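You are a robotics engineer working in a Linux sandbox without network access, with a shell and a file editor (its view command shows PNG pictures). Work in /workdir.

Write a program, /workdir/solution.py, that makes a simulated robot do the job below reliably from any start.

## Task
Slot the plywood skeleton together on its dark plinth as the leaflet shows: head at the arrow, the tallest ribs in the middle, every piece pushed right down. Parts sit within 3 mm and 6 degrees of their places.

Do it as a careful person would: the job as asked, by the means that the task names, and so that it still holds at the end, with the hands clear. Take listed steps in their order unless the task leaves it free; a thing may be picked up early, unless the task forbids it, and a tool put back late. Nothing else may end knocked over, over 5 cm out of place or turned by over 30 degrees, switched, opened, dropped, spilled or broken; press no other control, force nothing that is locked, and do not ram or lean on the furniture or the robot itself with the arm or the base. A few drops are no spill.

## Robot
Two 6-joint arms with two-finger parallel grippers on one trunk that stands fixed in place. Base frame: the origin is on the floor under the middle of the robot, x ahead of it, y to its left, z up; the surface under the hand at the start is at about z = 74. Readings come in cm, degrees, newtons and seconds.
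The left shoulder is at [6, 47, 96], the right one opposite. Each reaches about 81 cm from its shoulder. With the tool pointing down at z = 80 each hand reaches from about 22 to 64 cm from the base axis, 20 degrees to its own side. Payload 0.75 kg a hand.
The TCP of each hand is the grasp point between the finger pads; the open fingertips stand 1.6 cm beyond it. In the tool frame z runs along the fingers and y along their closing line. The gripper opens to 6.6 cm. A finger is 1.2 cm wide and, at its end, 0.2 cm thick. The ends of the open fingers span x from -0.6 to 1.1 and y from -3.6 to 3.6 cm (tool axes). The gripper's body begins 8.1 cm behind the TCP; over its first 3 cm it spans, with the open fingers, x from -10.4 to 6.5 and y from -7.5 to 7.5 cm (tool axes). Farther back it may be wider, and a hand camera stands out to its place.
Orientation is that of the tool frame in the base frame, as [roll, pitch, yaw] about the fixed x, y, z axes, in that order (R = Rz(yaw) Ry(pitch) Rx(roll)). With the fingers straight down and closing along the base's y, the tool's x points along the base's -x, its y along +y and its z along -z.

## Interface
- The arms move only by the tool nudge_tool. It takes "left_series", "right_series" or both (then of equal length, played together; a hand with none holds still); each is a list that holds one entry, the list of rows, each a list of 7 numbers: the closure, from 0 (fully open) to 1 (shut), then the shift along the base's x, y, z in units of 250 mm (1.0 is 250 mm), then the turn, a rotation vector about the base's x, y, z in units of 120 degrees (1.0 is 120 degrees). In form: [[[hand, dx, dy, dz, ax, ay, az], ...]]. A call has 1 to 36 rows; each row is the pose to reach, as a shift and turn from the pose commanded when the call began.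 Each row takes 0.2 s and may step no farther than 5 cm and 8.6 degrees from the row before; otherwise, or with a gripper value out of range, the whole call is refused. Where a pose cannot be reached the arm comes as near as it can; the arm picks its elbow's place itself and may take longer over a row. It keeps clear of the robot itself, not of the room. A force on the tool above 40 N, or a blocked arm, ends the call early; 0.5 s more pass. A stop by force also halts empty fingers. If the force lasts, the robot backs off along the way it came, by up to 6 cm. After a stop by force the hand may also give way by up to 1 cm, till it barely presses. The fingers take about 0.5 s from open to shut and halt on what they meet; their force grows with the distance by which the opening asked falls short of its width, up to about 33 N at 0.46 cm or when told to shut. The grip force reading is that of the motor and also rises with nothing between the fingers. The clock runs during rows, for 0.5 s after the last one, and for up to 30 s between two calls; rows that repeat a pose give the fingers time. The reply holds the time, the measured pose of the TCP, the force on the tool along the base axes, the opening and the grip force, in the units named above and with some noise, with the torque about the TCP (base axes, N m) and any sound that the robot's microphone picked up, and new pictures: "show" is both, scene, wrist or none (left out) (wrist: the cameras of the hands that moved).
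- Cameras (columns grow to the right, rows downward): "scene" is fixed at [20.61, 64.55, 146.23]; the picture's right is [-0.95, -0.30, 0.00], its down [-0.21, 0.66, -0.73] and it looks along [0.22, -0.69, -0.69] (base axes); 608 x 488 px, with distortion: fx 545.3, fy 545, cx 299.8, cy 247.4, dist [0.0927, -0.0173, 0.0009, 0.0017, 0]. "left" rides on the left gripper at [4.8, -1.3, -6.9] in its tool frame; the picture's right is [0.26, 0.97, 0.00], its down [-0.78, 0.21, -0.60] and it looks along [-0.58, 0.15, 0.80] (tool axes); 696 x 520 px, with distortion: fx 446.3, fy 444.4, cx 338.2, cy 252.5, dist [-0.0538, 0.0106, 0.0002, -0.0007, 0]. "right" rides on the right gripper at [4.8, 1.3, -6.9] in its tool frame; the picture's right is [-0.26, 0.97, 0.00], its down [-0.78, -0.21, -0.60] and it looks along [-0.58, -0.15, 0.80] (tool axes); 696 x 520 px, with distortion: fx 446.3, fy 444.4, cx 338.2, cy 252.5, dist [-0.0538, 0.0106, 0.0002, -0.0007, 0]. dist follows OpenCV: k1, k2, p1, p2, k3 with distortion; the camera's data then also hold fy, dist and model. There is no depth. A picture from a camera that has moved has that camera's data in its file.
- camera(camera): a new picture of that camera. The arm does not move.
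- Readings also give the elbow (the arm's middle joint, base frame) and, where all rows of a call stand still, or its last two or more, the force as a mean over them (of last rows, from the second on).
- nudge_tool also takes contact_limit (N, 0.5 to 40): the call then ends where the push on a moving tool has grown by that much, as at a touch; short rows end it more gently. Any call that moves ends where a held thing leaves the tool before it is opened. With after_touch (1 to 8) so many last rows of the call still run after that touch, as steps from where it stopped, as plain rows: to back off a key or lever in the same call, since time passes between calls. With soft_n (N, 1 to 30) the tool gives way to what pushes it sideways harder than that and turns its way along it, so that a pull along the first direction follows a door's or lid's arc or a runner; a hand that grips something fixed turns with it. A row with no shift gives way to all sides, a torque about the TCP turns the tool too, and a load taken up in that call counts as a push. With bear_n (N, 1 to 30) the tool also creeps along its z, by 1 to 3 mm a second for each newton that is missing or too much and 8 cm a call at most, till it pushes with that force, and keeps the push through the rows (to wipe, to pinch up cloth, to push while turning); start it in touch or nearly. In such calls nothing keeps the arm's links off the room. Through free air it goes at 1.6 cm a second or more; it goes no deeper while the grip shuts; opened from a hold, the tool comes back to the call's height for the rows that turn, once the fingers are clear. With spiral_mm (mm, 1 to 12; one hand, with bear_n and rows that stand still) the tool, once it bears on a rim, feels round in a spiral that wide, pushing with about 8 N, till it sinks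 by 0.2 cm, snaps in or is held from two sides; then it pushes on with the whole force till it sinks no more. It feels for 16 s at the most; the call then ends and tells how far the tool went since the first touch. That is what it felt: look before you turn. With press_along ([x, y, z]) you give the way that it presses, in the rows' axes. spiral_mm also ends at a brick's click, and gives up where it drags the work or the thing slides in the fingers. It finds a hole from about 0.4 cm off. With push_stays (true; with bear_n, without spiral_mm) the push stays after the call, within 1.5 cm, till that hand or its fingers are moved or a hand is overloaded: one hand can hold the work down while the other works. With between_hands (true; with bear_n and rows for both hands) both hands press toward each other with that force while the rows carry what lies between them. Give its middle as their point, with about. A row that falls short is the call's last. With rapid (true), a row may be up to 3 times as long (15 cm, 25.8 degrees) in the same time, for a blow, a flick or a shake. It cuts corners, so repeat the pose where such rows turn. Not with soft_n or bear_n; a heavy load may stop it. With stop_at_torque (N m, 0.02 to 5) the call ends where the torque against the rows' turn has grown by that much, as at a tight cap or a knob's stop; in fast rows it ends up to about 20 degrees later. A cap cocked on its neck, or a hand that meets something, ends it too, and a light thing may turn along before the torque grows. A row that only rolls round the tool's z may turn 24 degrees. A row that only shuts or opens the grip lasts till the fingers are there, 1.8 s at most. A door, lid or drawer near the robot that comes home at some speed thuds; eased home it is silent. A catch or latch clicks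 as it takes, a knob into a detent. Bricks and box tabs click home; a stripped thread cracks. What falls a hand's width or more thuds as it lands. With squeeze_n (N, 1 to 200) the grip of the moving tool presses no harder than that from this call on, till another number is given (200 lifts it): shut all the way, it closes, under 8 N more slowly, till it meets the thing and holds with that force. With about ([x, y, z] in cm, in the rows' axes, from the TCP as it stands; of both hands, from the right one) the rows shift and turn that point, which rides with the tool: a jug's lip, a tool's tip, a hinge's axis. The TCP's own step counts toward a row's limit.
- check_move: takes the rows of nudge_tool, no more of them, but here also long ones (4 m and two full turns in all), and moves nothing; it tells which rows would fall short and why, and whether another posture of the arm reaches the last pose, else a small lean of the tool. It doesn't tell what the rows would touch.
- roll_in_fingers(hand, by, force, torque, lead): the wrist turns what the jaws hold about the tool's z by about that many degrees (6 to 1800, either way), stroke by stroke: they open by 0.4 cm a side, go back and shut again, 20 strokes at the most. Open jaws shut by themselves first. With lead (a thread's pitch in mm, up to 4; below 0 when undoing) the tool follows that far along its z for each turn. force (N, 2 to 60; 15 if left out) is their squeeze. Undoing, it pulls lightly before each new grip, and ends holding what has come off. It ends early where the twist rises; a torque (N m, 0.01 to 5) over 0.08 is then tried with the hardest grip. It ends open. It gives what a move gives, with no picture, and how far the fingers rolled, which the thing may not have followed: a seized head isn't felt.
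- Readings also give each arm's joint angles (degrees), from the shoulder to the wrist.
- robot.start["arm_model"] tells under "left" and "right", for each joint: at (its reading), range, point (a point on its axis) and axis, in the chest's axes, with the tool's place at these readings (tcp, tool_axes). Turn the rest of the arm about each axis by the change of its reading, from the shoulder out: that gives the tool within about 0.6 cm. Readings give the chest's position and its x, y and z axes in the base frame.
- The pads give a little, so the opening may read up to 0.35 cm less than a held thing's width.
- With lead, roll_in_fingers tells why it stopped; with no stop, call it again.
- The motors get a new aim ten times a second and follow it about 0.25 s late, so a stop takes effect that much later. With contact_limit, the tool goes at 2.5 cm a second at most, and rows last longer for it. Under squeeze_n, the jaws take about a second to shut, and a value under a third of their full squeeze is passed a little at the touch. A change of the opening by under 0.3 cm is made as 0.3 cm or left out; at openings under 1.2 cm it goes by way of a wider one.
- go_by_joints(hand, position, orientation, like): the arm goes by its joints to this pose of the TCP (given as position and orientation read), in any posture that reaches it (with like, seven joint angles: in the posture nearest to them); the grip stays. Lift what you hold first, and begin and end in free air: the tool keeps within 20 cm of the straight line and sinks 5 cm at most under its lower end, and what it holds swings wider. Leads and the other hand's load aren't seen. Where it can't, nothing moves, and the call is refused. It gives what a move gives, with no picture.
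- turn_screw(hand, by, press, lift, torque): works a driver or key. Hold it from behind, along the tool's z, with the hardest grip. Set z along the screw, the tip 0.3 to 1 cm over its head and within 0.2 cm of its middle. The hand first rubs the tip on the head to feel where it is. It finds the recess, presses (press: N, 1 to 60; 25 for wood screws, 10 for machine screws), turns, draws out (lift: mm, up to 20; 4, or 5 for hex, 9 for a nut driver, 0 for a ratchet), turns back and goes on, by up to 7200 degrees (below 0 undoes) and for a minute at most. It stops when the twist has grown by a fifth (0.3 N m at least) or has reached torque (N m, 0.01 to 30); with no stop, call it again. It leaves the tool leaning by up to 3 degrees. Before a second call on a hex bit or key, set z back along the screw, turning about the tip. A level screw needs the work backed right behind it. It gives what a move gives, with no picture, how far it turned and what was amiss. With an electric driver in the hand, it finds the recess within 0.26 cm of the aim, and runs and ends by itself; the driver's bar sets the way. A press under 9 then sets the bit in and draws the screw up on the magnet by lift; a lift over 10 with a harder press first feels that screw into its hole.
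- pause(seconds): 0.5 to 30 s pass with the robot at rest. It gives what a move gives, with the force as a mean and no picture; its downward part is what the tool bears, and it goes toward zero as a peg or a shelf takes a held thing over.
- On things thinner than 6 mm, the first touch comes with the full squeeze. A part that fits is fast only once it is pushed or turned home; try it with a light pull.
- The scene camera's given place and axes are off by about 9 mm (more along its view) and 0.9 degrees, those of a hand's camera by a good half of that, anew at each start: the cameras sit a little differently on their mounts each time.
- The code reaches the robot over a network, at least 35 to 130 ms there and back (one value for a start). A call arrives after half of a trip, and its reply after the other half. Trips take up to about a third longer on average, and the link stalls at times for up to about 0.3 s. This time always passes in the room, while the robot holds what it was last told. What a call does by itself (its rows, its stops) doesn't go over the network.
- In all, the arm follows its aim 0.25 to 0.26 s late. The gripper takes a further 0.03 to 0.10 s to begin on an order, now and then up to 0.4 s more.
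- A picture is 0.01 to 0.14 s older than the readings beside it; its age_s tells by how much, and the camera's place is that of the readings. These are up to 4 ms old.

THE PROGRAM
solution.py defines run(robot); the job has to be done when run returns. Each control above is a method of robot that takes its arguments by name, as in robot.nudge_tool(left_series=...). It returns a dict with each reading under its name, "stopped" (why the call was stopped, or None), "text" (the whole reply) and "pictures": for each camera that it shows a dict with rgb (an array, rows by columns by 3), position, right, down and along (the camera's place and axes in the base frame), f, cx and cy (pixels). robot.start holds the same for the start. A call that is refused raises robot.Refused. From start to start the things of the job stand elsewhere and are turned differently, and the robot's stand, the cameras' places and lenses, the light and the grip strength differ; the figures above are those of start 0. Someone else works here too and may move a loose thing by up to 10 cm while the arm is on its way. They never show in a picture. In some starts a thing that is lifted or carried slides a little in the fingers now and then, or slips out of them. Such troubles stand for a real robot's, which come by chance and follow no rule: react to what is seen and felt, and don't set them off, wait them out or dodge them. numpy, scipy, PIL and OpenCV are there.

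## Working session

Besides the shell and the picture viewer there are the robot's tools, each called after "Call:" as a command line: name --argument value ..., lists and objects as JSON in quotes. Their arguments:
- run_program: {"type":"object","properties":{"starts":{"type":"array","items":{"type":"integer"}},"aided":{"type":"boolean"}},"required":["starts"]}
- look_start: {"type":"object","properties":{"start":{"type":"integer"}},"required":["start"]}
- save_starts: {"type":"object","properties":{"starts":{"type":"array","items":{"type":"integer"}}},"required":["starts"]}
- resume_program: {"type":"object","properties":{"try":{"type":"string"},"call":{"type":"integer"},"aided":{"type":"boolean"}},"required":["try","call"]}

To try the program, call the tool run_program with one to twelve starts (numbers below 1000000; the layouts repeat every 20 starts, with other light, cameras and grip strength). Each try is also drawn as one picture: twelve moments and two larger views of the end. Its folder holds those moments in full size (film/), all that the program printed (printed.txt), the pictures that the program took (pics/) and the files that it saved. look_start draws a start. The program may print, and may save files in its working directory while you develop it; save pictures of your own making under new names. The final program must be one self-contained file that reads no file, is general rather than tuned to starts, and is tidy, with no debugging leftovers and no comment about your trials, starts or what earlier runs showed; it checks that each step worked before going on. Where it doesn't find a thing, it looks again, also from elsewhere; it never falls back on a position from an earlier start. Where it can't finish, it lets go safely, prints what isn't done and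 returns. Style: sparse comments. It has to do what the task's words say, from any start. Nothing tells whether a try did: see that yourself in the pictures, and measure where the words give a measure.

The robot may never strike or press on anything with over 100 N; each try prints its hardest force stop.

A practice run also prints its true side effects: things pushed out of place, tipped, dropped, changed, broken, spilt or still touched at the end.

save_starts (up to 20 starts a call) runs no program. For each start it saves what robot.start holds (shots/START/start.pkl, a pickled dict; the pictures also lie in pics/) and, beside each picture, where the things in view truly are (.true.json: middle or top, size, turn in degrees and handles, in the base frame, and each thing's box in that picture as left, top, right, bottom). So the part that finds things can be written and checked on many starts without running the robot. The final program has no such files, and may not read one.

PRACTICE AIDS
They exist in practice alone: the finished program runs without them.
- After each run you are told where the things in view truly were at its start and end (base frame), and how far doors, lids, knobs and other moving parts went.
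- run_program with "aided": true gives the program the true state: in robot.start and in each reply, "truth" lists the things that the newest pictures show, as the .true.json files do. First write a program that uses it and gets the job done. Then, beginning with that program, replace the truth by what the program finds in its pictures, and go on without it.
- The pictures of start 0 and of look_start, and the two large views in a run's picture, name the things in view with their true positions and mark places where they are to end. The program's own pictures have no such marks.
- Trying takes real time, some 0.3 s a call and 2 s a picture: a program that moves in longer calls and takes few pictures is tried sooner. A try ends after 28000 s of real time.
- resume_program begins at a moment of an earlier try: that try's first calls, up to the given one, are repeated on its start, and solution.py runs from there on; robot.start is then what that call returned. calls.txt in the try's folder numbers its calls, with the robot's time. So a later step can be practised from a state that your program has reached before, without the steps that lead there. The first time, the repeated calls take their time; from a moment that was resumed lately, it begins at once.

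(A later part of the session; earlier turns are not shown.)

```bash
cd /workdir && cat src/a_geo.py src/b_shapes.py src/c_view.py
```

```text
"""Slots the plywood skeleton together on its plinth.

One Kalman filter holds the arms' calibration and the pose of every thing; it is fed by
fitting the things' edges to the hand cameras' pictures. Lengths are in cm, angles in degrees.
"""
import itertools

import cv2
import numpy as np
from scipy.optimize import linear_sum_assignment
from scipy.spatial import ConvexHull, cKDTree
from scipy.spatial.transform import Rotation

RAD = np.pi / 180
norm = np.linalg.norm


class Trouble(Exception):
    """A step did not work."""


# ---------------------------------------------------------------- poses

def rot(v):
    return cv2.Rodrigues(np.array(v, float) * RAD)[0]


def rotvec(R):
    return Rotation.from_matrix(R).as_rotvec() / RAD


def pose(p=(0, 0, 0), R=None):
    T = np.eye(4)
    T[:3, 3] = p
    if R is not None:
        T[:3, :3] = R
    return T


def shift(x=0.0, y=0.0, z=0.0):
    return pose((x, y, z))


def turn(x=0.0, y=0.0, z=0.0):
    return pose(R=rot((x, y, z)))


def inv(T):
    return pose(-T[:3, :3].T @ T[:3, 3], T[:3, :3].T)


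def about(point, T):
    return pose(point) @ T @ inv(pose(point))


def raised(T, height):
    return shift(z=height) @ T


def apply(T, points):
    return np.asarray(points) @ T[:3, :3].T + T[:3, 3]


def twist(d):
    return pose(d[:3], rot(d[3:]))


def untwist(T):
    return np.r_[T[:3, 3], rotvec(T[:3, :3])]


def offset(A, B):
    """Shift and turn from A to B along the base's axes."""
    return np.r_[B[:3, 3] - A[:3, 3], rotvec(B[:3, :3] @ A[:3, :3].T)]


def moved(T, d):
    return pose(T[:3, 3] + d[:3], rot(d[3:]) @ T[:3, :3])


def adjoint(T):
    R, A = T[:3, :3], np.zeros((6, 6))
    A[:3, :3] = A[3:, 3:] = R
    A[:3, 3:] = np.cross(T[:3, 3], R.T).T * RAD
    return A


def heading(T):
    return np.arctan2(T[1, 0], T[0, 0]) / RAD


def ramp(x, zero, one):
    return np.clip((x - zero) / (one - zero), 0, 1)


# ---------------------------------------------------------------- shapes

PLY, GROOVE = 0.6, 0.73
FLAT, UPRIGHT, ACROSS = (0, 1, 2), (0, 2, 1), (1, 2, 0)


class Shape:
    """Faces to draw, edges to fit, slabs to keep clear of and points to test."""

    def __init__(self, colour):
        self.colour = colour
        self.faces, self.slabs = [], []
        self.edges, self.points = np.zeros((0, 4, 3)), np.zeros((0, 3))

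    def edge(self, a, b, n1, n2):
        self.edges = np.r_[self.edges, [[a, b, n1, n2]]]
        return self

    def prism(self, outline, low, high, axes):
        outline, M = np.array(outline, float), np.eye(3)[list(axes)]
        A, B = (np.c_[outline, np.full(len(outline), h)] @ M for h in (low, high))
        d = np.roll(outline, -1, 0) - outline
        N = np.c_[d[:, 1], -d[:, 0], 0 * d[:, 0]] @ M / norm(d, axis=1)[:, None]
        N *= np.sign(cv2.contourArea(outline.astype(np.float32), True))
        self.faces += [(A, -M[2]), (B, M[2])]
        self.slabs.append((outline, low, high, M))
        for i, j in zip(range(len(A)), np.roll(range(len(A)), -1)):
            self.faces.append((np.array([A[i], A[j], B[j], B[i]]), N[i]))
            self.edge(A[i], A[j], N[i], -M[2]).edge(B[i], B[j], N[i], M[2])
            if N[i] @ N[i - 1] < 0.9:
                self.edge(A[i], B[i], N[i], N[i - 1])
            line = np.linspace(A[i] + B[i], A[j] + B[j], int(norm(d[i]) / 0.9) + 1, endpoint=False)
            self.points = np.r_[self.points, line / 2]
        return self

    def mark(self, outline, height, axes, side=1):
        M = np.eye(3)[list(axes)]
        A = np.c_[np.array(outline, float), np.full(len(outline), height)] @ M
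        self.faces.append((A + side * 0.004 * M[2], side * M[2]))
        for a, b in zip(A, np.roll(A, -1, 0)):
            self.edge(a, b, side * M[2], side * M[2])
        return self

    def hull(self, corners, spacing):
        corners = np.array(corners, float)
        hull = ConvexHull(corners)
        rims, insides = [corners], []
        for simplex, plane in zip(hull.simplices, hull.equations):
            a, b, c = corners[simplex]
            self.faces.append((corners[simplex], plane[:3]))
            rims += [np.linspace(p, q, 25) for p, q in ((a, b), (b, c), (c, a))]
            insides += [np.linspace(p, c, 25) for p in np.linspace(a, b, 25)]
        points = np.vstack(rims + insides)
        self.points = np.r_[self.points, points[np.unique(np.round(points / spacing), axis=0, return_index=True)[1]]]
        return self

    def distance(self, points, within):
        """Least signed distance of the points, counted up to `within`."""
        least = within
        for outline, low, high, M in self.slabs:
            P = points @ M.T
            P = P[((P > np.r_[outline.min(0), low] - within) & (P < np.r_[outline.max(0), high] + within)).all(1)]
            if len(P):
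                d, r = np.roll(outline, -1, 0) - outline, P[:, None, :2] - outline
                t = np.clip((r * d).sum(2) / (d * d).sum(1), 0, 1)
                flat = norm(r - t[..., None] * d, axis=2).min(1)
                left = (d[:, 0] * r[..., 1] - d[:, 1] * r[..., 0]) * d[:, 1] > 0
                crossed = ((r[..., 1] >= 0) != (r[..., 1] >= d[:, 1])) & left
                flat[crossed.sum(1) % 2 == 1] *= -1
                deep = np.maximum(low - P[:, 2], P[:, 2] - high)
                least = min(least, np.where((flat > 0) & (deep > 0), np.hypot(flat, deep), np.maximum(flat, deep)).min())
        return least


def rectangle(x, y, width, depth):
    return [(x + a * width / 2, y + b * depth / 2) for a, b in ((-1, -1), (1, -1), (1, 1), (-1, 1))]


def box(x, y, z):
    return list(itertools.product(x, y, z))


def plate(outline):
    shape = Shape('wood').prism(outline, -PLY / 2, PLY / 2, UPRIGHT)
    shape.outline = np.array(outline, float)
    shape.height = shape.outline[:, 1].max()
    return shape


def mirrored(half):
    return plate(half + [(-x, z) for x, z in reversed(half)])


def notch(x, floor, first, second, way):
    rise = 0.22 * np.sign(first - floor)
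    return [(x - way * 0.49, first), (x - way * 0.315, first - rise), (x - way * 0.315, floor),
            (x + way * 0.315, floor), (x + way * 0.315, second - rise), (x + way * 0.49, second)]


def rib(height):
    return mirrored([(0.315, 3.6), (0.315, 2.2), (0.6, 1.8), (1.3, 2.2), (1.8, 1.6), (1.9, 0), (2.4, 0), (2.8, 1.8),
                     (2.6, 3.6), (1.6, 5), (0.75, 5.6), (0.65, height - 0.4), (0.35, height)])


def backbone():
    outline = [(-15.2, 4.6), (-15.4, 3.2), (-12.6, 2.2), (-10.6, 0)] + notch(-9, 1, 0, 0, 1) + notch(9, 1, 0, 0, 1)
    outline += [(10.4, 0), (17.6, -0.9), (17.8, -0.3)]
    outline += notch(14, 0.7, 1.55, 1.97, -1) + notch(11.6, 1.7, 2.52, 3.02, -1) + [(9.8, 3.6)]
    for x in range(7, -8, -2):
        outline += notch(x, 2.6, 3.6, 3.6, -1)
    return plate(outline + [(-10.4, 3.6), (-12, 4.6)] + notch(-13.4, 3.6, 4.6, 4.6, -1))


def skull():
    shape = plate([(-3.7, 0), (-0.55, 0), (-0.315, 0.3), (-0.315, 1.4), (0.315, 1.4), (0.315, 0.3), (0.55, 0), (1.4, 0),
                   (2.1, 1.2), (1.8, 2.8), (0.4, 3.6), (-1.5, 3.5), (-3.4, 2.8), (-4.4, 2.1), (-4.4, 1.4), (-3.8, 1),
                   (-3.5, 1.5), (-3.1, 1.1), (-2.8, 1.5), (-1.8, 1.1), (-3.8, 0.5)])
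    eye = [(-0.8 + 0.4 * np.cos(a), 2.5 + 0.4 * np.sin(a)) for a in np.arange(10) * np.pi / 5]
    return shape.mark(eye, PLY / 2, UPRIGHT).mark(eye, -PLY / 2, UPRIGHT, -1)


def plinth():
    shape = Shape('brown').prism(rectangle(0, 0, 22.4, 10.8), 0, 1.4, FLAT)
    shape.edges = shape.edges[shape.edges[:, :2, 2].min(1) > 1]  # a dark band makes the lower edges unreliable
    for x, y in itertools.product((-9, 9), (-3.4, 3.4)):
        shape.mark(rectangle(x, y, 0.64, 1.42), 1.4, FLAT)
    return shape.mark(ARROW, 1.4, FLAT)


def grooved(length, width, top, floor, grooves):
    outline = [(-width / 2, top), (-width / 2, 0), (width / 2, 0), (width / 2, top)]
    for y in grooves[::-1]:
        outline += [(y + GROOVE / 2, top), (y + GROOVE / 2, floor), (y - GROOVE / 2, floor), (y - GROOVE / 2, top)]
    shape = Shape('grey').prism(outline, -length / 2, length / 2, ACROSS)
    shape.length, shape.width, shape.top, shape.floor, shape.grooves = length, width, top, floor, grooves
    return shape


def rack(count):
    return grooved(9.6, count * 3.6 - 0.4, 1.35, 0.5, (np.arange(count) - (count - 1) / 2) * 3.6)


def holder():
    return grooved(14, 4, 2.3, 1.2, [0])


def leaflet():
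    return Shape('white').prism([(0, 0), (20, 0), (17, 29.5)], -21, 21, UPRIGHT)


def trunk():
    shape = Shape('black').prism(rectangle(0, 0, 36, 120), 60, 85.3, FLAT)
    return shape.prism(rectangle(6, 47, 17, 19), 85, 100, FLAT).prism(rectangle(6, -47, 17, 19), 85, 100, FLAT)


def finger(side):
    """In the hand's frame: its origin lies between the fingertips and its z runs along the fingers."""
    def section(back, x0, x1, y0, y1):
        return box((x0, x1), (side * y0, side * y1), [-back])

    middle = section(5, -2.4, 1.55, 0.5, 2.35)
    shape = Shape('black').hull(section(0, -0.47, 0.5, 0, 0.2) + middle, 0.6)
    shape.hull(middle + section(6.5, -3.3, 2.3, 0.6, 2.9) + section(9.6, -3.4, 2, 0.7, 2.9), 1.2)
    shape.rim = np.array([[(0.512, 0.203, -0.02), (1.113, 1.487, -3.02)], [(0.462, 0, 0.005), (-0.469, -0.013, -0.015)],
                          [(-0.469, -0.013, -0.015), (-1.922, 0.387, -4.02)]]) * (1, side, 1)
    return shape


def palm(side):
    shape = Shape('black').hull(box((-3.9, 2.1), (-7.5, 7.5), (-13, -9.4)), 1.5)
    shape.hull(box((-3.2, 2), (-2.2, 2.2), (-23, -13)), 2).hull(box((-10.8, -3), (-2.6, 2.6), (-16, -11)), 2)
    lens = box(np.linspace(4, 6.2, 4), np.linspace(-0.2, -2.5, 4) * side, np.linspace(-10.4, -8, 3))
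    shape.points = np.r_[shape.points, lens]
    return shape


TRUNK = trunk()
ARROW = [(-7.4, -4), (-5.15, -4.92), (-5.15, -3.08)]
RIBS = {'tallest rib': 12.4, 'tall rib': 10.6, 'short rib': 8.8, 'shortest rib': 7.0}
SHAPES = {name: rib(height) for name, height in RIBS.items()}
SHAPES.update({
    'pair of legs': mirrored([(1.2, 3.8), (2.4, 2.8), (2.7, 0.9), (2.7, 0.2), (2.85, 0), (3.95, 0), (4.1, 0.2),
                              (4.1, 0.9), (4.7, 0.9), (4.5, 1.5), (4, 1.9), (3.9, 3.7), (3, 5.3), (1.6, 6.1),
                              (1.4, 7.1), (0.5, 7.1), (0.315, 6.8), (0.315, 5.5)]),
    'tail bone': mirrored([(0.315, 1.5), (0.315, 0.4), (0.6, 0), (1.3, 0), (2.1, 1.3), (0.65, 2.9), (0.4, 4.1)]),
    'neck crosspiece': mirrored([(0.315, 1.4), (0.315, 0.3), (0.55, 0), (2, 0), (2.5, 0.8), (2.5, 2.8), (1.87, 2.8),
                                 (1.715, 2.6), (1.715, 1.8), (1.085, 1.8), (1.085, 2.6), (0.93, 2.8)]),
    'skull half': skull(),
    'backbone': backbone()})
SYMMETRIC = set(SHAPES) - {'backbone', 'skull half'}


# ---------------------------------------------------------------- pictures

class View:
    """A picture without distortion, with its colour classes and edges."""

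    def __init__(self, picture):
        self.focal, self.centre = np.array([picture['f'], picture['fy']]), np.array([picture['cx'], picture['cy']])
        self.size = np.array(picture['rgb'].shape[1::-1])
        K = np.r_[np.c_[np.diag(self.focal), self.centre], [[0, 0, 1]]]
        self.rays = np.linalg.inv(K)
        maps = cv2.initUndistortRectifyMap(K, np.array(picture['dist'], float), None, K, tuple(self.size), cv2.CV_32FC1)
        self.rgb = cv2.remap(picture['rgb'], *maps, cv2.INTER_CUBIC, borderMode=cv2.BORDER_REPLICATE)
        self.image = cv2.GaussianBlur(self.rgb.astype(np.float32), (0, 0), 0.7)
        soft = cv2.GaussianBlur(self.image, (0, 0), 0.8)
        r, g, b = cv2.split(np.log(soft + 2))
        red, yellow, value = r - g, g - b, soft.max(2)
        self.colours = {
            'wood': ramp(yellow, 0.26, 0.36) * ramp(red, -0.04, 0.06) * ramp(red, 0.48, 0.38) * ramp(value, 14, 26),
            'brown': ramp(red, 0.1, 0.17) * ramp(yellow - red, 0.18, 0.08) * ramp(value, 14, 26),
            'grey': ramp(abs(red), 0.17, 0.1) * ramp(abs(yellow), 0.24, 0.16) * ramp(value, 140, 110),
            'black': ramp(value, 60, 40),
            'white': ramp(abs(red), 0.2, 0.14) * ramp(value, 120, 150)}
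        self.colours = {name: shade.astype(np.float16) for name, shade in self.colours.items()}
        self.levels = {}

    def pixels(self, C):
        return C[..., :2] / np.maximum(C[..., 2:], 0.3) * self.focal + self.centre

    def at(self, array, u):
        x, y = np.moveaxis(np.clip(np.round(u), 0, self.size - 1).astype(int), -1, 0)
        return array[y, x].astype(np.float32) if array.dtype == np.float16 else array[y, x]

    def inside(self, u, margin=5):
        return ((u > margin) & (u < self.size - 1 - margin)).all(-1)

    def render(self, items):
        """Draws (shape, pose in the camera) pairs into maps of nearness, face and item."""
        self.near = np.zeros(self.size[::-1], np.float32)
        self.face = np.zeros(self.size[::-1], np.int16)
        owners = [-1]
        for item, (shape, M) in enumerate(items):
            eye = inv(M)[:3, 3]
            for corners, normal in shape.faces:
                distance = normal @ (corners[0] - eye)
                if distance < -1e-3 and self.fill(apply(M, corners), M[:3, :3] @ normal / distance, len(owners)):
                    owners.append(item)
        self.item = np.array(owners, np.int8)[self.face]

    def fill(self, C, plane, number):
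        if C[:, 2].min() < 1:
            kept = []
            for a, b in zip(C, np.roll(C, -1, 0)):
                kept += [a] if a[2] >= 1 else []
                kept += [a + (b - a) * (1 - a[2]) / (b[2] - a[2])] if (a[2] >= 1) != (b[2] >= 1) else []
            if not kept:
                return False
            C = np.array(kept)
        u = self.pixels(C)
        (x0, y0), (x1, y1) = np.maximum(u.min(0), 0).astype(int), np.minimum(u.max(0) + 2, self.size).astype(int)
        if x1 <= x0 or y1 <= y0:
            return False
        mask = np.zeros((y1 - y0, x1 - x0), np.uint8)
        cv2.fillPoly(mask, [np.round((u - (x0, y0)) * 16).astype(np.int32)], 1, shift=4)
        a = (plane @ self.rays).astype(np.float32)
        near = a[0] * np.arange(x0, x1, dtype=np.float32) + (a[1] * np.arange(y0, y1, dtype=np.float32)[:, None] + a[2])
        near = np.minimum(near, np.float32(1 / C[:, 2].min()))
        mask = (mask > 0) & (near > self.near[y0:y1, x0:x1])
        np.copyto(self.near[y0:y1, x0:x1], near, where=mask)
        np.copyto(self.face[y0:y1, x0:x1], number, where=mask)
        return True

    def samples(self, shape, M, item, step=4, real=True):
        """Points on the drawn item's visible edges, with the edges' normals in the picture, pointing off it."""
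        E, eye = shape.edges, inv(M)[:3, 3]
        facing = (((eye - E[:, 0])[:, None] * E[:, 2:]).sum(2) > 0).any(1)
        ends = apply(M, E[:, :2])
        length = norm(np.diff(self.pixels(ends), axis=1)[:, 0], axis=1)
        count = np.where(facing, np.clip(length / step, 1, 90), 0).astype(int)
        e = np.repeat(np.arange(len(E)), count)
        t = (np.arange(count.sum()) - np.repeat(np.cumsum(count) - count, count) + 0.5) / count[e]
        along = E[e, 1] - E[e, 0]
        P = E[e, 0] + t[:, None] * along
        C = apply(M, P)
        u = self.pixels(C)
        tangent = self.pixels(C + 1e-3 * along @ M[:3, :3].T) - u
        N = tangent[:, ::-1] * (-1, 1) / (norm(tangent, axis=1)[:, None] + 1e-12)
        N[self.at(self.item, u - 2 * N) != item] *= -1
        far, inner, outer, beyond = (self.at(self.face, u + k * N) for k in (-3.2, -1.6, 1.6, 3.2))
        seen = np.min([self.at(self.near, u + k * N) for k in (-1, 0, 1)], 0) * (C[:, 2] - 0.25) < 1
        seen &= self.at(self.near, u + 3.2 * N) * (C[:, 2] - 1.5) < 1
        seen &= (C[:, 2] > 2) & self.inside(u) & (length[e] * np.minimum(t, 1 - t) > 1.8)
        seen &= (inner != outer) & (far == inner) & (outer == beyond) & (self.at(self.item, u - 2 * N) == item)
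        if shape.colour != 'wood' and real:
            seen &= np.max([self.at(self.colours['wood'], u + k * N) for k in (-2, 2)], 0) < 0.6
        bare = self.at(self.item, u + 2 * N) != item
        return P[seen], N[seen], bare[seen]

    def motion(self, P, M):
        """Pixels of the points, and how they move with a twist of the thing."""
        C = apply(M, P)
        G = np.zeros((len(P), 2, 3))
        G[:, 0, 0], G[:, 1, 1], G[:, :, 2] = 1, 1, -C[:, :2] / C[:, 2:]
        G = G * self.focal[:, None] / C[:, 2, None, None] @ M[:3, :3]
        return self.pixels(C), np.concatenate([G, np.cross(P[:, None], G) * RAD], 2)

    def edges(self, u, N, reach):
        """Offset along N of the nearest clear edge, and its weight."""
        k = np.arange(-reach - 2, reach + 3)
        profile = 0
        for aside in (-1, 0, 1):
            X = ((u + aside * N[:, ::-1] * (1, -1))[:, None] + k[:, None] * N[:, None]).astype(np.float32)
            profile = profile + cv2.remap(self.image, X[..., 0], X[..., 1], cv2.INTER_LINEAR,
                                          borderMode=cv2.BORDER_REPLICATE) / 3
        slope = norm(profile[:, 2:] - profile[:, :-2], axis=2) / 2
        middle, k = slope[:, 1:-1], k[2:-2]
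        peaks = np.where((middle >= slope[:, :-2]) & (middle >= slope[:, 2:]), np.minimum(middle, 8), 0)
        best = (peaks * np.exp(-(k / reach) ** 2)).argmax(1)
        a, b, c = (slope[np.arange(len(u)), best + i] for i in range(3))
        found = k[best] + np.clip(0.5 * (a - c) / np.minimum(a - 2 * b + c, -1e-6), -0.6, 0.6)
        return found, ramp(b, 1.5, 5) * (peaks.max(1) > 0)

    def level(self, scale):
        """Edge strength in eight directions, in cells of `scale` pixels."""
        if scale not in self.levels:
            if scale == 1:
                root = 8 * np.sqrt(cv2.GaussianBlur(self.image, (0, 0), 0.8) + 8)
                gx, gy = cv2.Sobel(root, -1, 1, 0) / 8, cv2.Sobel(root, -1, 0, 1) / 8
                xx, xy, yy = ((a * b).sum(2) for a, b in ((gx, gx), (gx, gy), (gy, gy)))
                maps = []
                for a in np.arange(8) * np.pi / 8:
                    c, s = np.float32(np.cos(a)), np.float32(np.sin(a))
                    across = np.maximum(c * c * xx + 2 * c * s * xy + s * s * yy, 0)
                    strength = np.maximum(np.sqrt(across) - 1.5 * np.sqrt(np.maximum(xx + yy - across, 0)) - 0.3, 0)
                    maps.append(strength / (strength + 1.5))
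            else:
                maps = [cv2.dilate(np.float32(m), np.ones((3, 3)))[::2, ::2] for m in self.level(scale // 2)]
                maps = [cv2.blur(m, (3, 3)) for m in maps]
            self.levels[scale] = np.array(maps, np.float16)
        return self.levels[scale]

    def search(self, colour, P, N, bare, M, spread):
        """The twist within the spread (a covariance) that lays the edge points best on edges of that colour."""
        random = np.random.default_rng(0)
        pick = random.permutation(len(P))[:220]
        N, bare = N[pick], bare[pick]
        u, G = self.motion(P[pick], M)
        root = np.linalg.cholesky(spread)
        G = (G @ root).astype(np.float32)
        way = np.round(np.arctan2(N[:, 1], N[:, 0]) / np.pi * 8).astype(int) % 8
        elite, width = np.zeros((1, 6)), 1.3
        blur = np.sqrt((G ** 2).sum((1, 2)).mean())
        while blur * width > 0.7:
            scale = int(2 ** np.clip(np.round(np.log2(blur * width / 5)), 0, 3))
            z = np.r_[elite, elite[np.arange(700) % len(elite)] + width * random.standard_normal((700, 6))]
            v = u + (z @ G.reshape(-1, 6).T).reshape(len(z), -1, 2)
            x, y = np.moveaxis(np.clip(np.round(v), 0, self.size - 1).astype(int) // scale, -1, 0)
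            within, without = (self.at(self.colours[colour], v + k * N) for k in (-1.5 - scale, 1.5 + scale))
            score = self.level(scale)[way, y, x] * (0.25 + 0.75 * within) + 0.3 * bare * (within - without)
            score = (score * self.inside(v, 0)).mean(1) - 0.003 * (z ** 2).sum(1)
            elite, width = z[np.argsort(-score)[:14]], width * 0.55
        return root @ elite[0]

    def plan(self, array, camera, x, y, z):
        """The array's values at the base frame's points, and where they show past the robot."""
        C = apply(inv(camera), np.stack(np.broadcast_arrays(x, y, z), -1))
        u = self.pixels(C)
        return self.at(array, u), self.inside(u) & (C[..., 2] > 3) & self.at(self.free, u)
```

```bash
cd /workdir && cat src/d_world.py src/e_arm.py
```

```text
# ---------------------------------------------------------------- what is known

class Body:
    """A thing whose pose is known, relative to its parent, up to a twist in the filter's state."""

    def __init__(self, world, name, shape=None):
        self.world, self.name, self.shape = world, name, shape
        self.slot = world.allot(np.zeros(6))
        self.parent, self.base = None, np.eye(4)

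    def local(self):
        return self.base @ twist(self.world.x[self.slot])

    def pose(self):
        return self.parent.pose() @ self.local() if self.parent else self.local()

    def jacobian(self):
        J = self.parent.jacobian() if self.parent else np.zeros((6, len(self.world.x)))
        J[:, self.slot] += adjoint(self.pose())
        return J

    def attach(self, parent, local, sigma, frame=np.eye(4)):
        world = self.world
        self.parent, self.base = parent, local
        world.x[self.slot] = world.P[self.slot] = world.P[:, self.slot] = 0
        self.loosen(sigma, frame)
        return self

    def loosen(self, sigma, frame=np.eye(4)):
        A = adjoint(frame) * sigma
        self.world.P[self.slot, self.slot] += A @ A.T

    def offset(self, forebear):
        return np.eye(4) if self is forebear else self.parent.offset(forebear) @ self.local()

    def root(self):
        return self.parent.root() if isinstance(self.parent, Body) and self.parent.shape else self

    def family(self):
        return [self] + [kin for body in self.world.bodies if body.parent is self for kin in body.family()]


def without_swell(G, weight, bare):
    """The weighted rows, less what a blur that swells or shrinks the outline could explain."""
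    rim = weight * bare
    return G * weight[:, None] - np.outer(rim, rim @ G) / (rim.sum() + 1 / 0.2 ** 2)


class World:
    def __init__(self, robot):
        self.robot, self.reply = robot, robot.start
        self.x, self.P = np.zeros(0), np.zeros((0, 0))
        self.table = Body(self, 'table').attach(None, shift(z=74), (0, 0, 0.5, 0.05, 0.05, 0))
        self.arms = [Arm(self, 'left'), Arm(self, 'right')]
        self.bodies = []

    def allot(self, sigma):
        n = len(self.x)
        self.x, self.P = np.r_[self.x, 0 * sigma], np.pad(self.P, (0, len(sigma)))
        self.P[n:, n:] = np.diag(np.square(sigma))
        return slice(n, len(self.x))

    def add(self, name, shape):
        self.bodies.append(Body(self, name, shape))
        return self.bodies[-1]

    def known(self):
        return [body for body in self.bodies if body.parent and body.root().parent]

    def other(self, arm):
        return self.arms[arm is self.arms[0]]

    def snapshot(self):
        return self.x.copy(), self.P.copy(), [(body.parent, body.base) for body in self.bodies]

    def restore(self, snapshot):
        self.x, self.P = snapshot[0].copy(), snapshot[1].copy()
        for body, link in zip(self.bodies, snapshot[2]):
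            body.parent, body.base = link

    def read(self, reply):
        self.reply = reply
        for arm in self.arms:
            arm.read(reply)

    def look(self, arm, picture=None):
        view = View(picture or self.robot.camera(camera=arm.side)['pictures'][arm.side])
        view.arm, view.reply, arm.view = arm, self.reply, view
        arm.mount_found = arm.mount_found or self.find_mount(view)
        self.draw(view, [])
        view.free = cv2.erode(np.uint8(view.item < 0), np.ones((13, 13))) > 0
        return view

    def draw(self, view, bodies):
        to_camera = inv(view.arm.camera.pose())
        items = [(body.shape, body.pose()) for body in bodies]
        items += view.arm.pieces() + self.other(view.arm).pieces()
        view.render([(shape, to_camera @ T) for shape, T in items])

    def relative(self, body, other):
        """How the state moves the body against the other one, along the body's axes."""
        return adjoint(inv(body.pose())) @ (body.jacobian() - other.jacobian())

    def observe(self, view, bodies, least=0.5):
        """Fits the bodies one after another; gives for each the share of its edges that were found."""
        scene, drawn, shares = self.known(), None, {}

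        def samples(body):
            nonlocal drawn
            to_camera = inv(view.arm.camera.pose())
            marks = np.array([apply(to_camera @ b.pose(), b.shape.points[::9]).mean(0) for b in scene])
            marks = np.r_[view.pixels(marks) * (marks[:, 2:] > 3), view.pixels(apply(to_camera @ body.pose(), body.shape.points))]
            if drawn is None or abs(marks[:len(scene)] - drawn[0]).max() > 1.2 or \
                    (drawn[2] is body and abs(marks[len(scene):] - drawn[1])[view.inside(drawn[1])].max(initial=0) > 1.2):
                self.draw(view, scene)
                drawn = marks[:len(scene)], marks[len(scene):], body
            elif drawn[2] is not body:
                drawn = drawn[0], marks[len(scene):], body
            return view.samples(body.shape, to_camera @ body.pose(), scene.index(body))

        for body in bodies:
            shares[body] = self.track(view, body, body.shape.colour, samples, least)
        return shares

    def evidence(self, view, body, shape, local=np.eye(4)):
        """How many more of the shape's edge points show than are missing, if it stood there in the body's place."""
        to_camera = inv(view.arm.camera.pose())
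        items = [(shape, body.pose() @ local)] + [(b.shape, b.pose()) for b in self.known() if b is not body]
        items = [(shape, to_camera @ T) for shape, T in items + view.arm.pieces() + self.other(view.arm).pieces()]
        view.render(items)
        P, N, _ = view.samples(*items[0], 0)
        if not len(P):
            return 0
        found, weight = view.edges(view.pixels(apply(items[0][1], P)), N, 2)
        return np.where((abs(found) < 1.2) & (weight > 0.3), 1, -1).sum()

    def track(self, view, body, colour, samples, least):
        """One update of the filter. Gives None if too little shows, and 0 if it does not fit."""
        camera, start = view.arm.camera, self.x.copy()
        P, N, bare = samples(body)
        if len(P) < 14:
            return None
        H = self.relative(body, camera)
        spread = H @ self.P @ H.T + 1e-8 * np.eye(6)
        guess = view.search(colour, P, N, bare, inv(camera.pose()) @ body.pose(), spread)
        self.x = start + self.P @ H.T @ np.linalg.solve(spread, guess)
        wide = norm(view.motion(P, inv(camera.pose()) @ body.pose())[1] @ guess, axis=1).max() > 8
        for reach in (8, 5, 3, 2) if wide else (4, 2):
            P, N, bare = samples(body)
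            if len(P) < 14:
                self.x = start
                return None
            u, G = view.motion(P, inv(camera.pose()) @ body.pose())
            G = (G * N[..., None]).sum(1)
            found, weight = view.edges(u, N, reach)
            if colour in ('wood', 'black'):
                weight = weight * view.at(view.colours[colour], u + (found[:, None] - 2.5) * N)
            H = self.relative(body, camera)
            spread, done, step = H @ self.P @ H.T, H @ (self.x - start), np.zeros(6)
            for width in np.geomspace(reach * 0.7, max(0.6, reach / 5), 5):
                w = weight / (1 + ((found - G @ step) / width) ** 2) ** 2 / 0.3 ** 2 / max(1, len(P) / 40)
                weighted = without_swell(G, w, bare).T
                information = weighted @ G
                gain = np.linalg.inv(np.eye(6) + information @ spread)
                pull = gain @ (weighted @ found + information @ done)
                step = spread @ pull - done
            self.x = start + self.P @ H.T @ pull
        share = np.mean((abs(found - G @ step) < 0.9) & (weight > 0.3))
        surprise = pull @ spread @ pull
        if share < min(least + 0.008 * surprise, 0.9) or surprise > 40:
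            self.x = start
            return 0.0
        self.P -= self.P @ H.T @ gain @ information @ H @ self.P
        self.P = (self.P + self.P.T) / 2
        return share

    def find_mount(self, view):
        """Finds the camera's place on its hand from the outline of the fingers."""
        arm = view.arm

        def samples(_):
            M, P, N = inv(arm.camera.local()), [], []
            for side, shape in zip((1, -1), arm.fingers):
                apart = np.array([0, side * arm.gap / 2, 0])
                middle = view.pixels(apply(M, apart + (-0.1, 0.3 * side, -1.2)))
                for (a, b), count in zip(shape.rim + apart, (30, 8, 30)):
                    ua, ub = view.pixels(apply(M, [a, b]))
                    normal = (ub - ua)[::-1] * (1, -1) / norm(ub - ua)
                    P += list(np.linspace(a, b, count + 4)[2:-2])
                    N += [normal * np.sign(normal @ (ua - middle))] * count
            P, N = np.array(P), np.array(N)
            shown = view.inside(view.pixels(apply(M, P)), 8)
            return P[shown], N[shown], np.ones(shown.sum(), bool)

        return self.track(view, arm, 'black', samples, 0.45)


# ---------------------------------------------------------------- arms

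JOINTS = [0, 1, 3, 4, 5, 6]
TIPS = shift(0.39, 0, 1.52)
DOWN = turn(y=180)
WRIST = (-0.39, 0, -21.5)
OPEN, EMPTY, LONGEST = 6.6, 0.2, 59.3
WANDER = np.array([0.07, 0.07, 0.07, 0.17, 0.17, 0.17])
AIM = np.array([0.05, 0.05, 0.12, 0.15, 0.15, 0.05])
IN_HAND = np.array([0.15, 0.05, 0.15, 1.5, 2.5, 1.8])


class Arm:
    """Poses are those of the hand's frame (between the fingertips), as the filter believes them."""

    def __init__(self, world, side):
        self.world, self.side, self.sign = world, side, 1 if side == 'left' else -1
        start = world.robot.start
        model, chest = start['arm_model'][side], np.array(start['chest position'])
        self.zero, self.range = np.array(model['at'])[JOINTS], np.array(model['range'])[JOINTS]
        self.pivots, axes = np.array(model['point'])[JOINTS] + chest, np.array(model['axis'])[JOINTS]
        self.axes = axes / norm(axes, axis=1)[:, None]
        self.tool = pose(model['tcp'] + chest, Rotation.from_matrix(np.transpose(model['tool_axes'])).as_matrix())
        self.errors = world.allot(np.array([2, 2, 2, 2, 2, 2, 0, 1, 1.5, 1.5, 1.5, 0.0]))
        self.wander = world.allot(WANDER)
        self.q, self.opening, self.mount_found = self.zero, OPEN, False
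        self.read(start)
        self.home, self.aim, self.aim_doubt = self.q, self.q + 0.75 * self.friction(self.q)[0], np.diag(AIM ** 2)
        picture = start['pictures'][side]
        given = pose(picture['position'], np.c_[picture['right'], picture['down'], picture['along']])
        mount = inv(self.reading @ TIPS) @ given
        mount = pose((4.4, -1.26 * self.sign, -8.435), Rotation.from_matrix(mount[:3, :3]).as_matrix())
        self.camera = Body(world, 'camera').attach(self, mount, (0.4, 0.4, 0.65, 0.4, 0.4, 0.4))
        self.fingers, self.palm = [finger(1), finger(-1)], palm(self.sign)

    def chain(self, q):
        """The tool's pose, and each joint's axis and a point on it."""
        R, t, axes, pivots = np.eye(3), np.zeros(3), [], []
        for axis, pivot, angle in zip(self.axes, self.pivots, q - self.zero):
            axes.append(R @ axis)
            pivots.append(R @ pivot + t)
            step = rot(axis * angle)
            t, R = t + R @ (pivot - step @ pivot), R @ step
        return pose(t, R) @ self.tool, np.array(axes), np.array(pivots)

    @staticmethod
    def levers(axes, pivots, point):
        return (axes[:, 0] * (point[1] - pivots[:, 1]) - axes[:, 1] * (point[0] - pivots[:, 0])) / 40

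    def hand(self, q):
        T, axes, pivots = self.chain(q)
        errors, levers = self.world.x[self.errors], self.levers(axes, pivots, T[:3, 3])
        T, axes, pivots = self.chain(q + errors[:6] - errors[6:] * levers)
        return T @ TIPS @ twist(self.world.x[self.wander]), axes, pivots, levers

    def pose(self):
        key = self.q.tobytes() + self.world.x[self.errors.start:self.wander.stop].tobytes()
        if key != getattr(self, 'key', None):
            self.key, self.posed = key, self.hand(self.q)
        return self.posed[0].copy()

    def jacobian(self):
        J = np.zeros((6, len(self.world.x)))
        J[:, self.wander] = adjoint(self.pose())
        _, axes, pivots, levers = self.posed
        screws = np.c_[np.cross(pivots, axes) * RAD, axes].T
        J[:, self.errors] = np.c_[screws, -screws * levers]
        return J

    def pieces(self, T=None, gap=None):
        T, gap = self.pose() if T is None else T, self.gap if gap is None else gap
        return [(self.palm, T)] + [(shape, T @ shift(y=side * gap / 2)) for side, shape in zip((1, -1), self.fingers)]

    def load(self):
        return next((body for body in self.world.bodies if body.parent is self), None)

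    def hold(self, part, local):
        part.attach(self, local, IN_HAND, inv(local))

    def cloud(self, gap=None, loaded=True):
        """Points on the hand and on what it holds, in the hand's frame."""
        items = self.pieces(np.eye(4), gap) + [(body.shape, body.local()) for body in [self.load()] if body and loaded]
        return np.vstack([apply(T, shape.points) for shape, T in items])

    def links(self, q):
        pivots = self.hand(q)[2]
        return np.r_[np.linspace(pivots[1], pivots[2], 10), np.linspace(pivots[2], pivots[4], 12)]

    def stretch(self, T):
        return norm(apply(T, WRIST) - self.pivots[1])

    def reach(self, T, margin=1.0):
        """Joint angles that reach the pose with something to spare, or None."""
        if not 22 < self.stretch(T) < LONGEST + 2.5:
            return None
        q, miss = self.solve(T, self.home)
        shoulder, wrist = self.chain(q)[2][[1, 4]]
        spare = min((q - self.range[:, 0]).min(), (self.range[:, 1] - q).min(), q[4] - 12, wrist[0] - 1,
                    4 + 4 * (LONGEST - norm(wrist - shoulder)))
        return q if miss < 0.1 and spare > 4 * margin else None

    def solve(self, goal, q, model=None):
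        """Joint angles for the pose, starting from q, and by how much they miss it."""
        weights = np.array([1, 1, 1, 0.35, 0.35, 0.35])
        for _ in range(40):
            T, axes, pivots = (model or self.hand)(q)[:3]
            miss = offset(T, goal) * weights
            J = np.c_[np.cross(axes, T[:3, 3] - pivots) * RAD, axes].T * weights[:, None]
            step = np.linalg.solve(J.T @ J + 2e-4 * np.eye(6), J.T @ miss)
            q, before = np.clip(q + step / max(1, abs(step).max() / 20), *self.range.T), q
            if abs(q - before).max() < 0.01:
                break
        return q, norm(miss)

    def read(self, reply):
        turned = Rotation.from_euler('xyz', reply[self.side + '_orientation'], degrees=True)
        self.reading = pose(reply[self.side + '_position'], turned.as_matrix())
        self.gap = reply[self.side + '_finger_gap']
        self.force = np.array(reply[self.side + '_contact_force'])
        q = self.solve(self.reading, np.array(reply[self.side + '_joint angles'])[JOINTS], self.chain)[0]
        world, kept = self.world, np.exp(-(norm(q - self.q) + 0.2) / 40)
        world.x[self.wander] *= kept
        world.P[self.wander] *= kept
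        world.P[:, self.wander] *= kept
        world.P[self.wander, self.wander] += np.diag((1 - kept ** 2) * WANDER ** 2)
        self.q = q

    def friction(self, q):
        """The aim that holds each joint against its weight, and the further aim that sets it moving."""
        T, axes, pivots = self.chain(q)
        lever = self.levers(axes, pivots, 0.6 * T[:3, 3] + 0.4 * pivots[4])
        return lever * (0, 1.15, 0.45, 1.3, 0.7, 0), (0.16, 0.3, 0.35, 0.1, 0.2, 0.19) + abs(lever) * (0, 0.68, 0.1, 0.45, 0.3, 0)

    def aim_for(self, q, ways):
        weight, slack = self.friction(q)
        return q + weight + ways * slack

    def learn_aim(self, ways):
        """Rows are steps from a commanded pose that no reading tells; a free move sharpens the guess of it."""
        T, axes, pivots = self.chain(self.q)
        joints = np.linalg.pinv(np.c_[np.cross(axes, T[:3, 3] - pivots) * RAD, axes @ T[:3, :3]].T)
        H = joints * abs(ways)[:, None]
        gain = self.aim_doubt @ H.T @ np.linalg.inv(H @ self.aim_doubt @ H.T + 0.3 ** 2 * np.eye(6))
        self.aim = self.aim - joints @ gain @ np.clip(self.aim - self.aim_for(self.q, ways), -2, 2)
        self.aim_doubt = self.aim_doubt - gain @ H @ self.aim_doubt

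    def play(self, aims, **options):
        """Sends joint aims as rows."""
        poses, before = [], self.chain(self.aim)[0]
        for aim in aims:
            T = self.chain(aim)[0]
            d = offset(before, T)
            count = int(max(norm(d[:3]) / 4.8, norm(d[3:]) / 8.3)) + 1
            poses += [moved(before, d * (i + 1) / count) for i in range(count)]
            before = T
        before = self.chain(self.aim)[0]
        for part in np.array_split(poses, (len(poses) + 35) // 36):
            rows = [[1 - self.opening / OPEN, *(offset(before, T) / np.repeat((25, 120), 3)).tolist()] for T in part]
            try:
                reply = self.world.robot.nudge_tool(**{self.side + '_series': [rows]}, **options)
            except self.world.robot.Refused as refusal:
                raise Trouble(f'a move of the {self.side} arm was refused: {refusal}')
            self.world.read(reply)
            before = part[-1]
            if reply['stopped']:
                for arm in self.world.arms:
                    arm.aim, arm.aim_doubt = arm.q, np.diag(AIM ** 2)
                raise Trouble(f'the {self.side} arm was {reply["stopped"]}')
            if 'out of reach' in reply['text']:
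                self.aim, self.aim_doubt = self.aim_for(self.q, 0), np.diag((8 * AIM) ** 2)
                raise Trouble(f'the {self.side} arm fell short')
        self.aim = aims[-1]
        if (part := self.load()) and self.gap < EMPTY:
            part.parent = None
            raise Trouble(f'the {part.name} slipped out of the fingers')

    def glide(self, path):
        """Moves through close joint angles, taking up each joint's slack where it turns round."""
        start = before = mark = self.q
        ways, aims = np.zeros(6), []
        for q in path:
            going = abs(q - mark) > 0.045
            turned = going & (np.sign(q - mark) != ways)
            ways, mark = np.where(going, np.sign(q - mark), ways), np.where(going, q, mark)
            if not aims and len(path) > 1 and turned[1:3].any():
                aims.append(self.aim_for(before, 0.8 * ways))
            aims.append(self.aim_for(q, ways))
            before = q
        self.play(aims + aims[-1:] * int(norm(before - start) > 4))
        return ways

    def follow(self, poses):
        path = [self.q]
        for T in poses:
            path.append(self.solve(T, path[-1])[0])
        self.glide(path[1:])

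    def move(self, goal, step=1.0):
        here = self.pose()
        d = offset(here, goal)
        count = max(int(max(norm(d[:3]), norm(d[3:]) / 3) / step + 0.99), 1)
        self.follow([moved(here, d * (i + 1) / count) for i in range(count)])

    def miss(self, goal, point=(0, 0, 0)):
        return norm(offset(self.pose() @ pose(point), goal @ pose(point)) * (1, 1, 0.4, 0.06, 0.06, 0.06))

    def settle(self, goal, within, point=(0, 0, 0), tries=5):
        """Moves until that point of the hand is within the distance of its goal."""
        for _ in range(tries):
            if self.miss(goal, point) < within:
                break
            self.move(goal)

    def jaws(self, opening, squeeze=200):
        """As the fingers open from a hold, the arm stops pushing."""
        aim = self.aim_for(self.q, 0) if opening and not self.opening else self.aim
        self.opening = float(np.clip(opening, 0, OPEN))
        self.play([aim] * 2, squeeze_n=squeeze)

    def open(self):
        if self.gap < OPEN - 0.5:
            self.jaws(OPEN)


def hand_at(p, yaw, tilt):
    """Fingers down, then tilted to point toward the heading `yaw`; the camera trails on the near side."""
    return pose(p) @ turn(z=yaw) @ turn(y=-tilt) @ DOWN
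```

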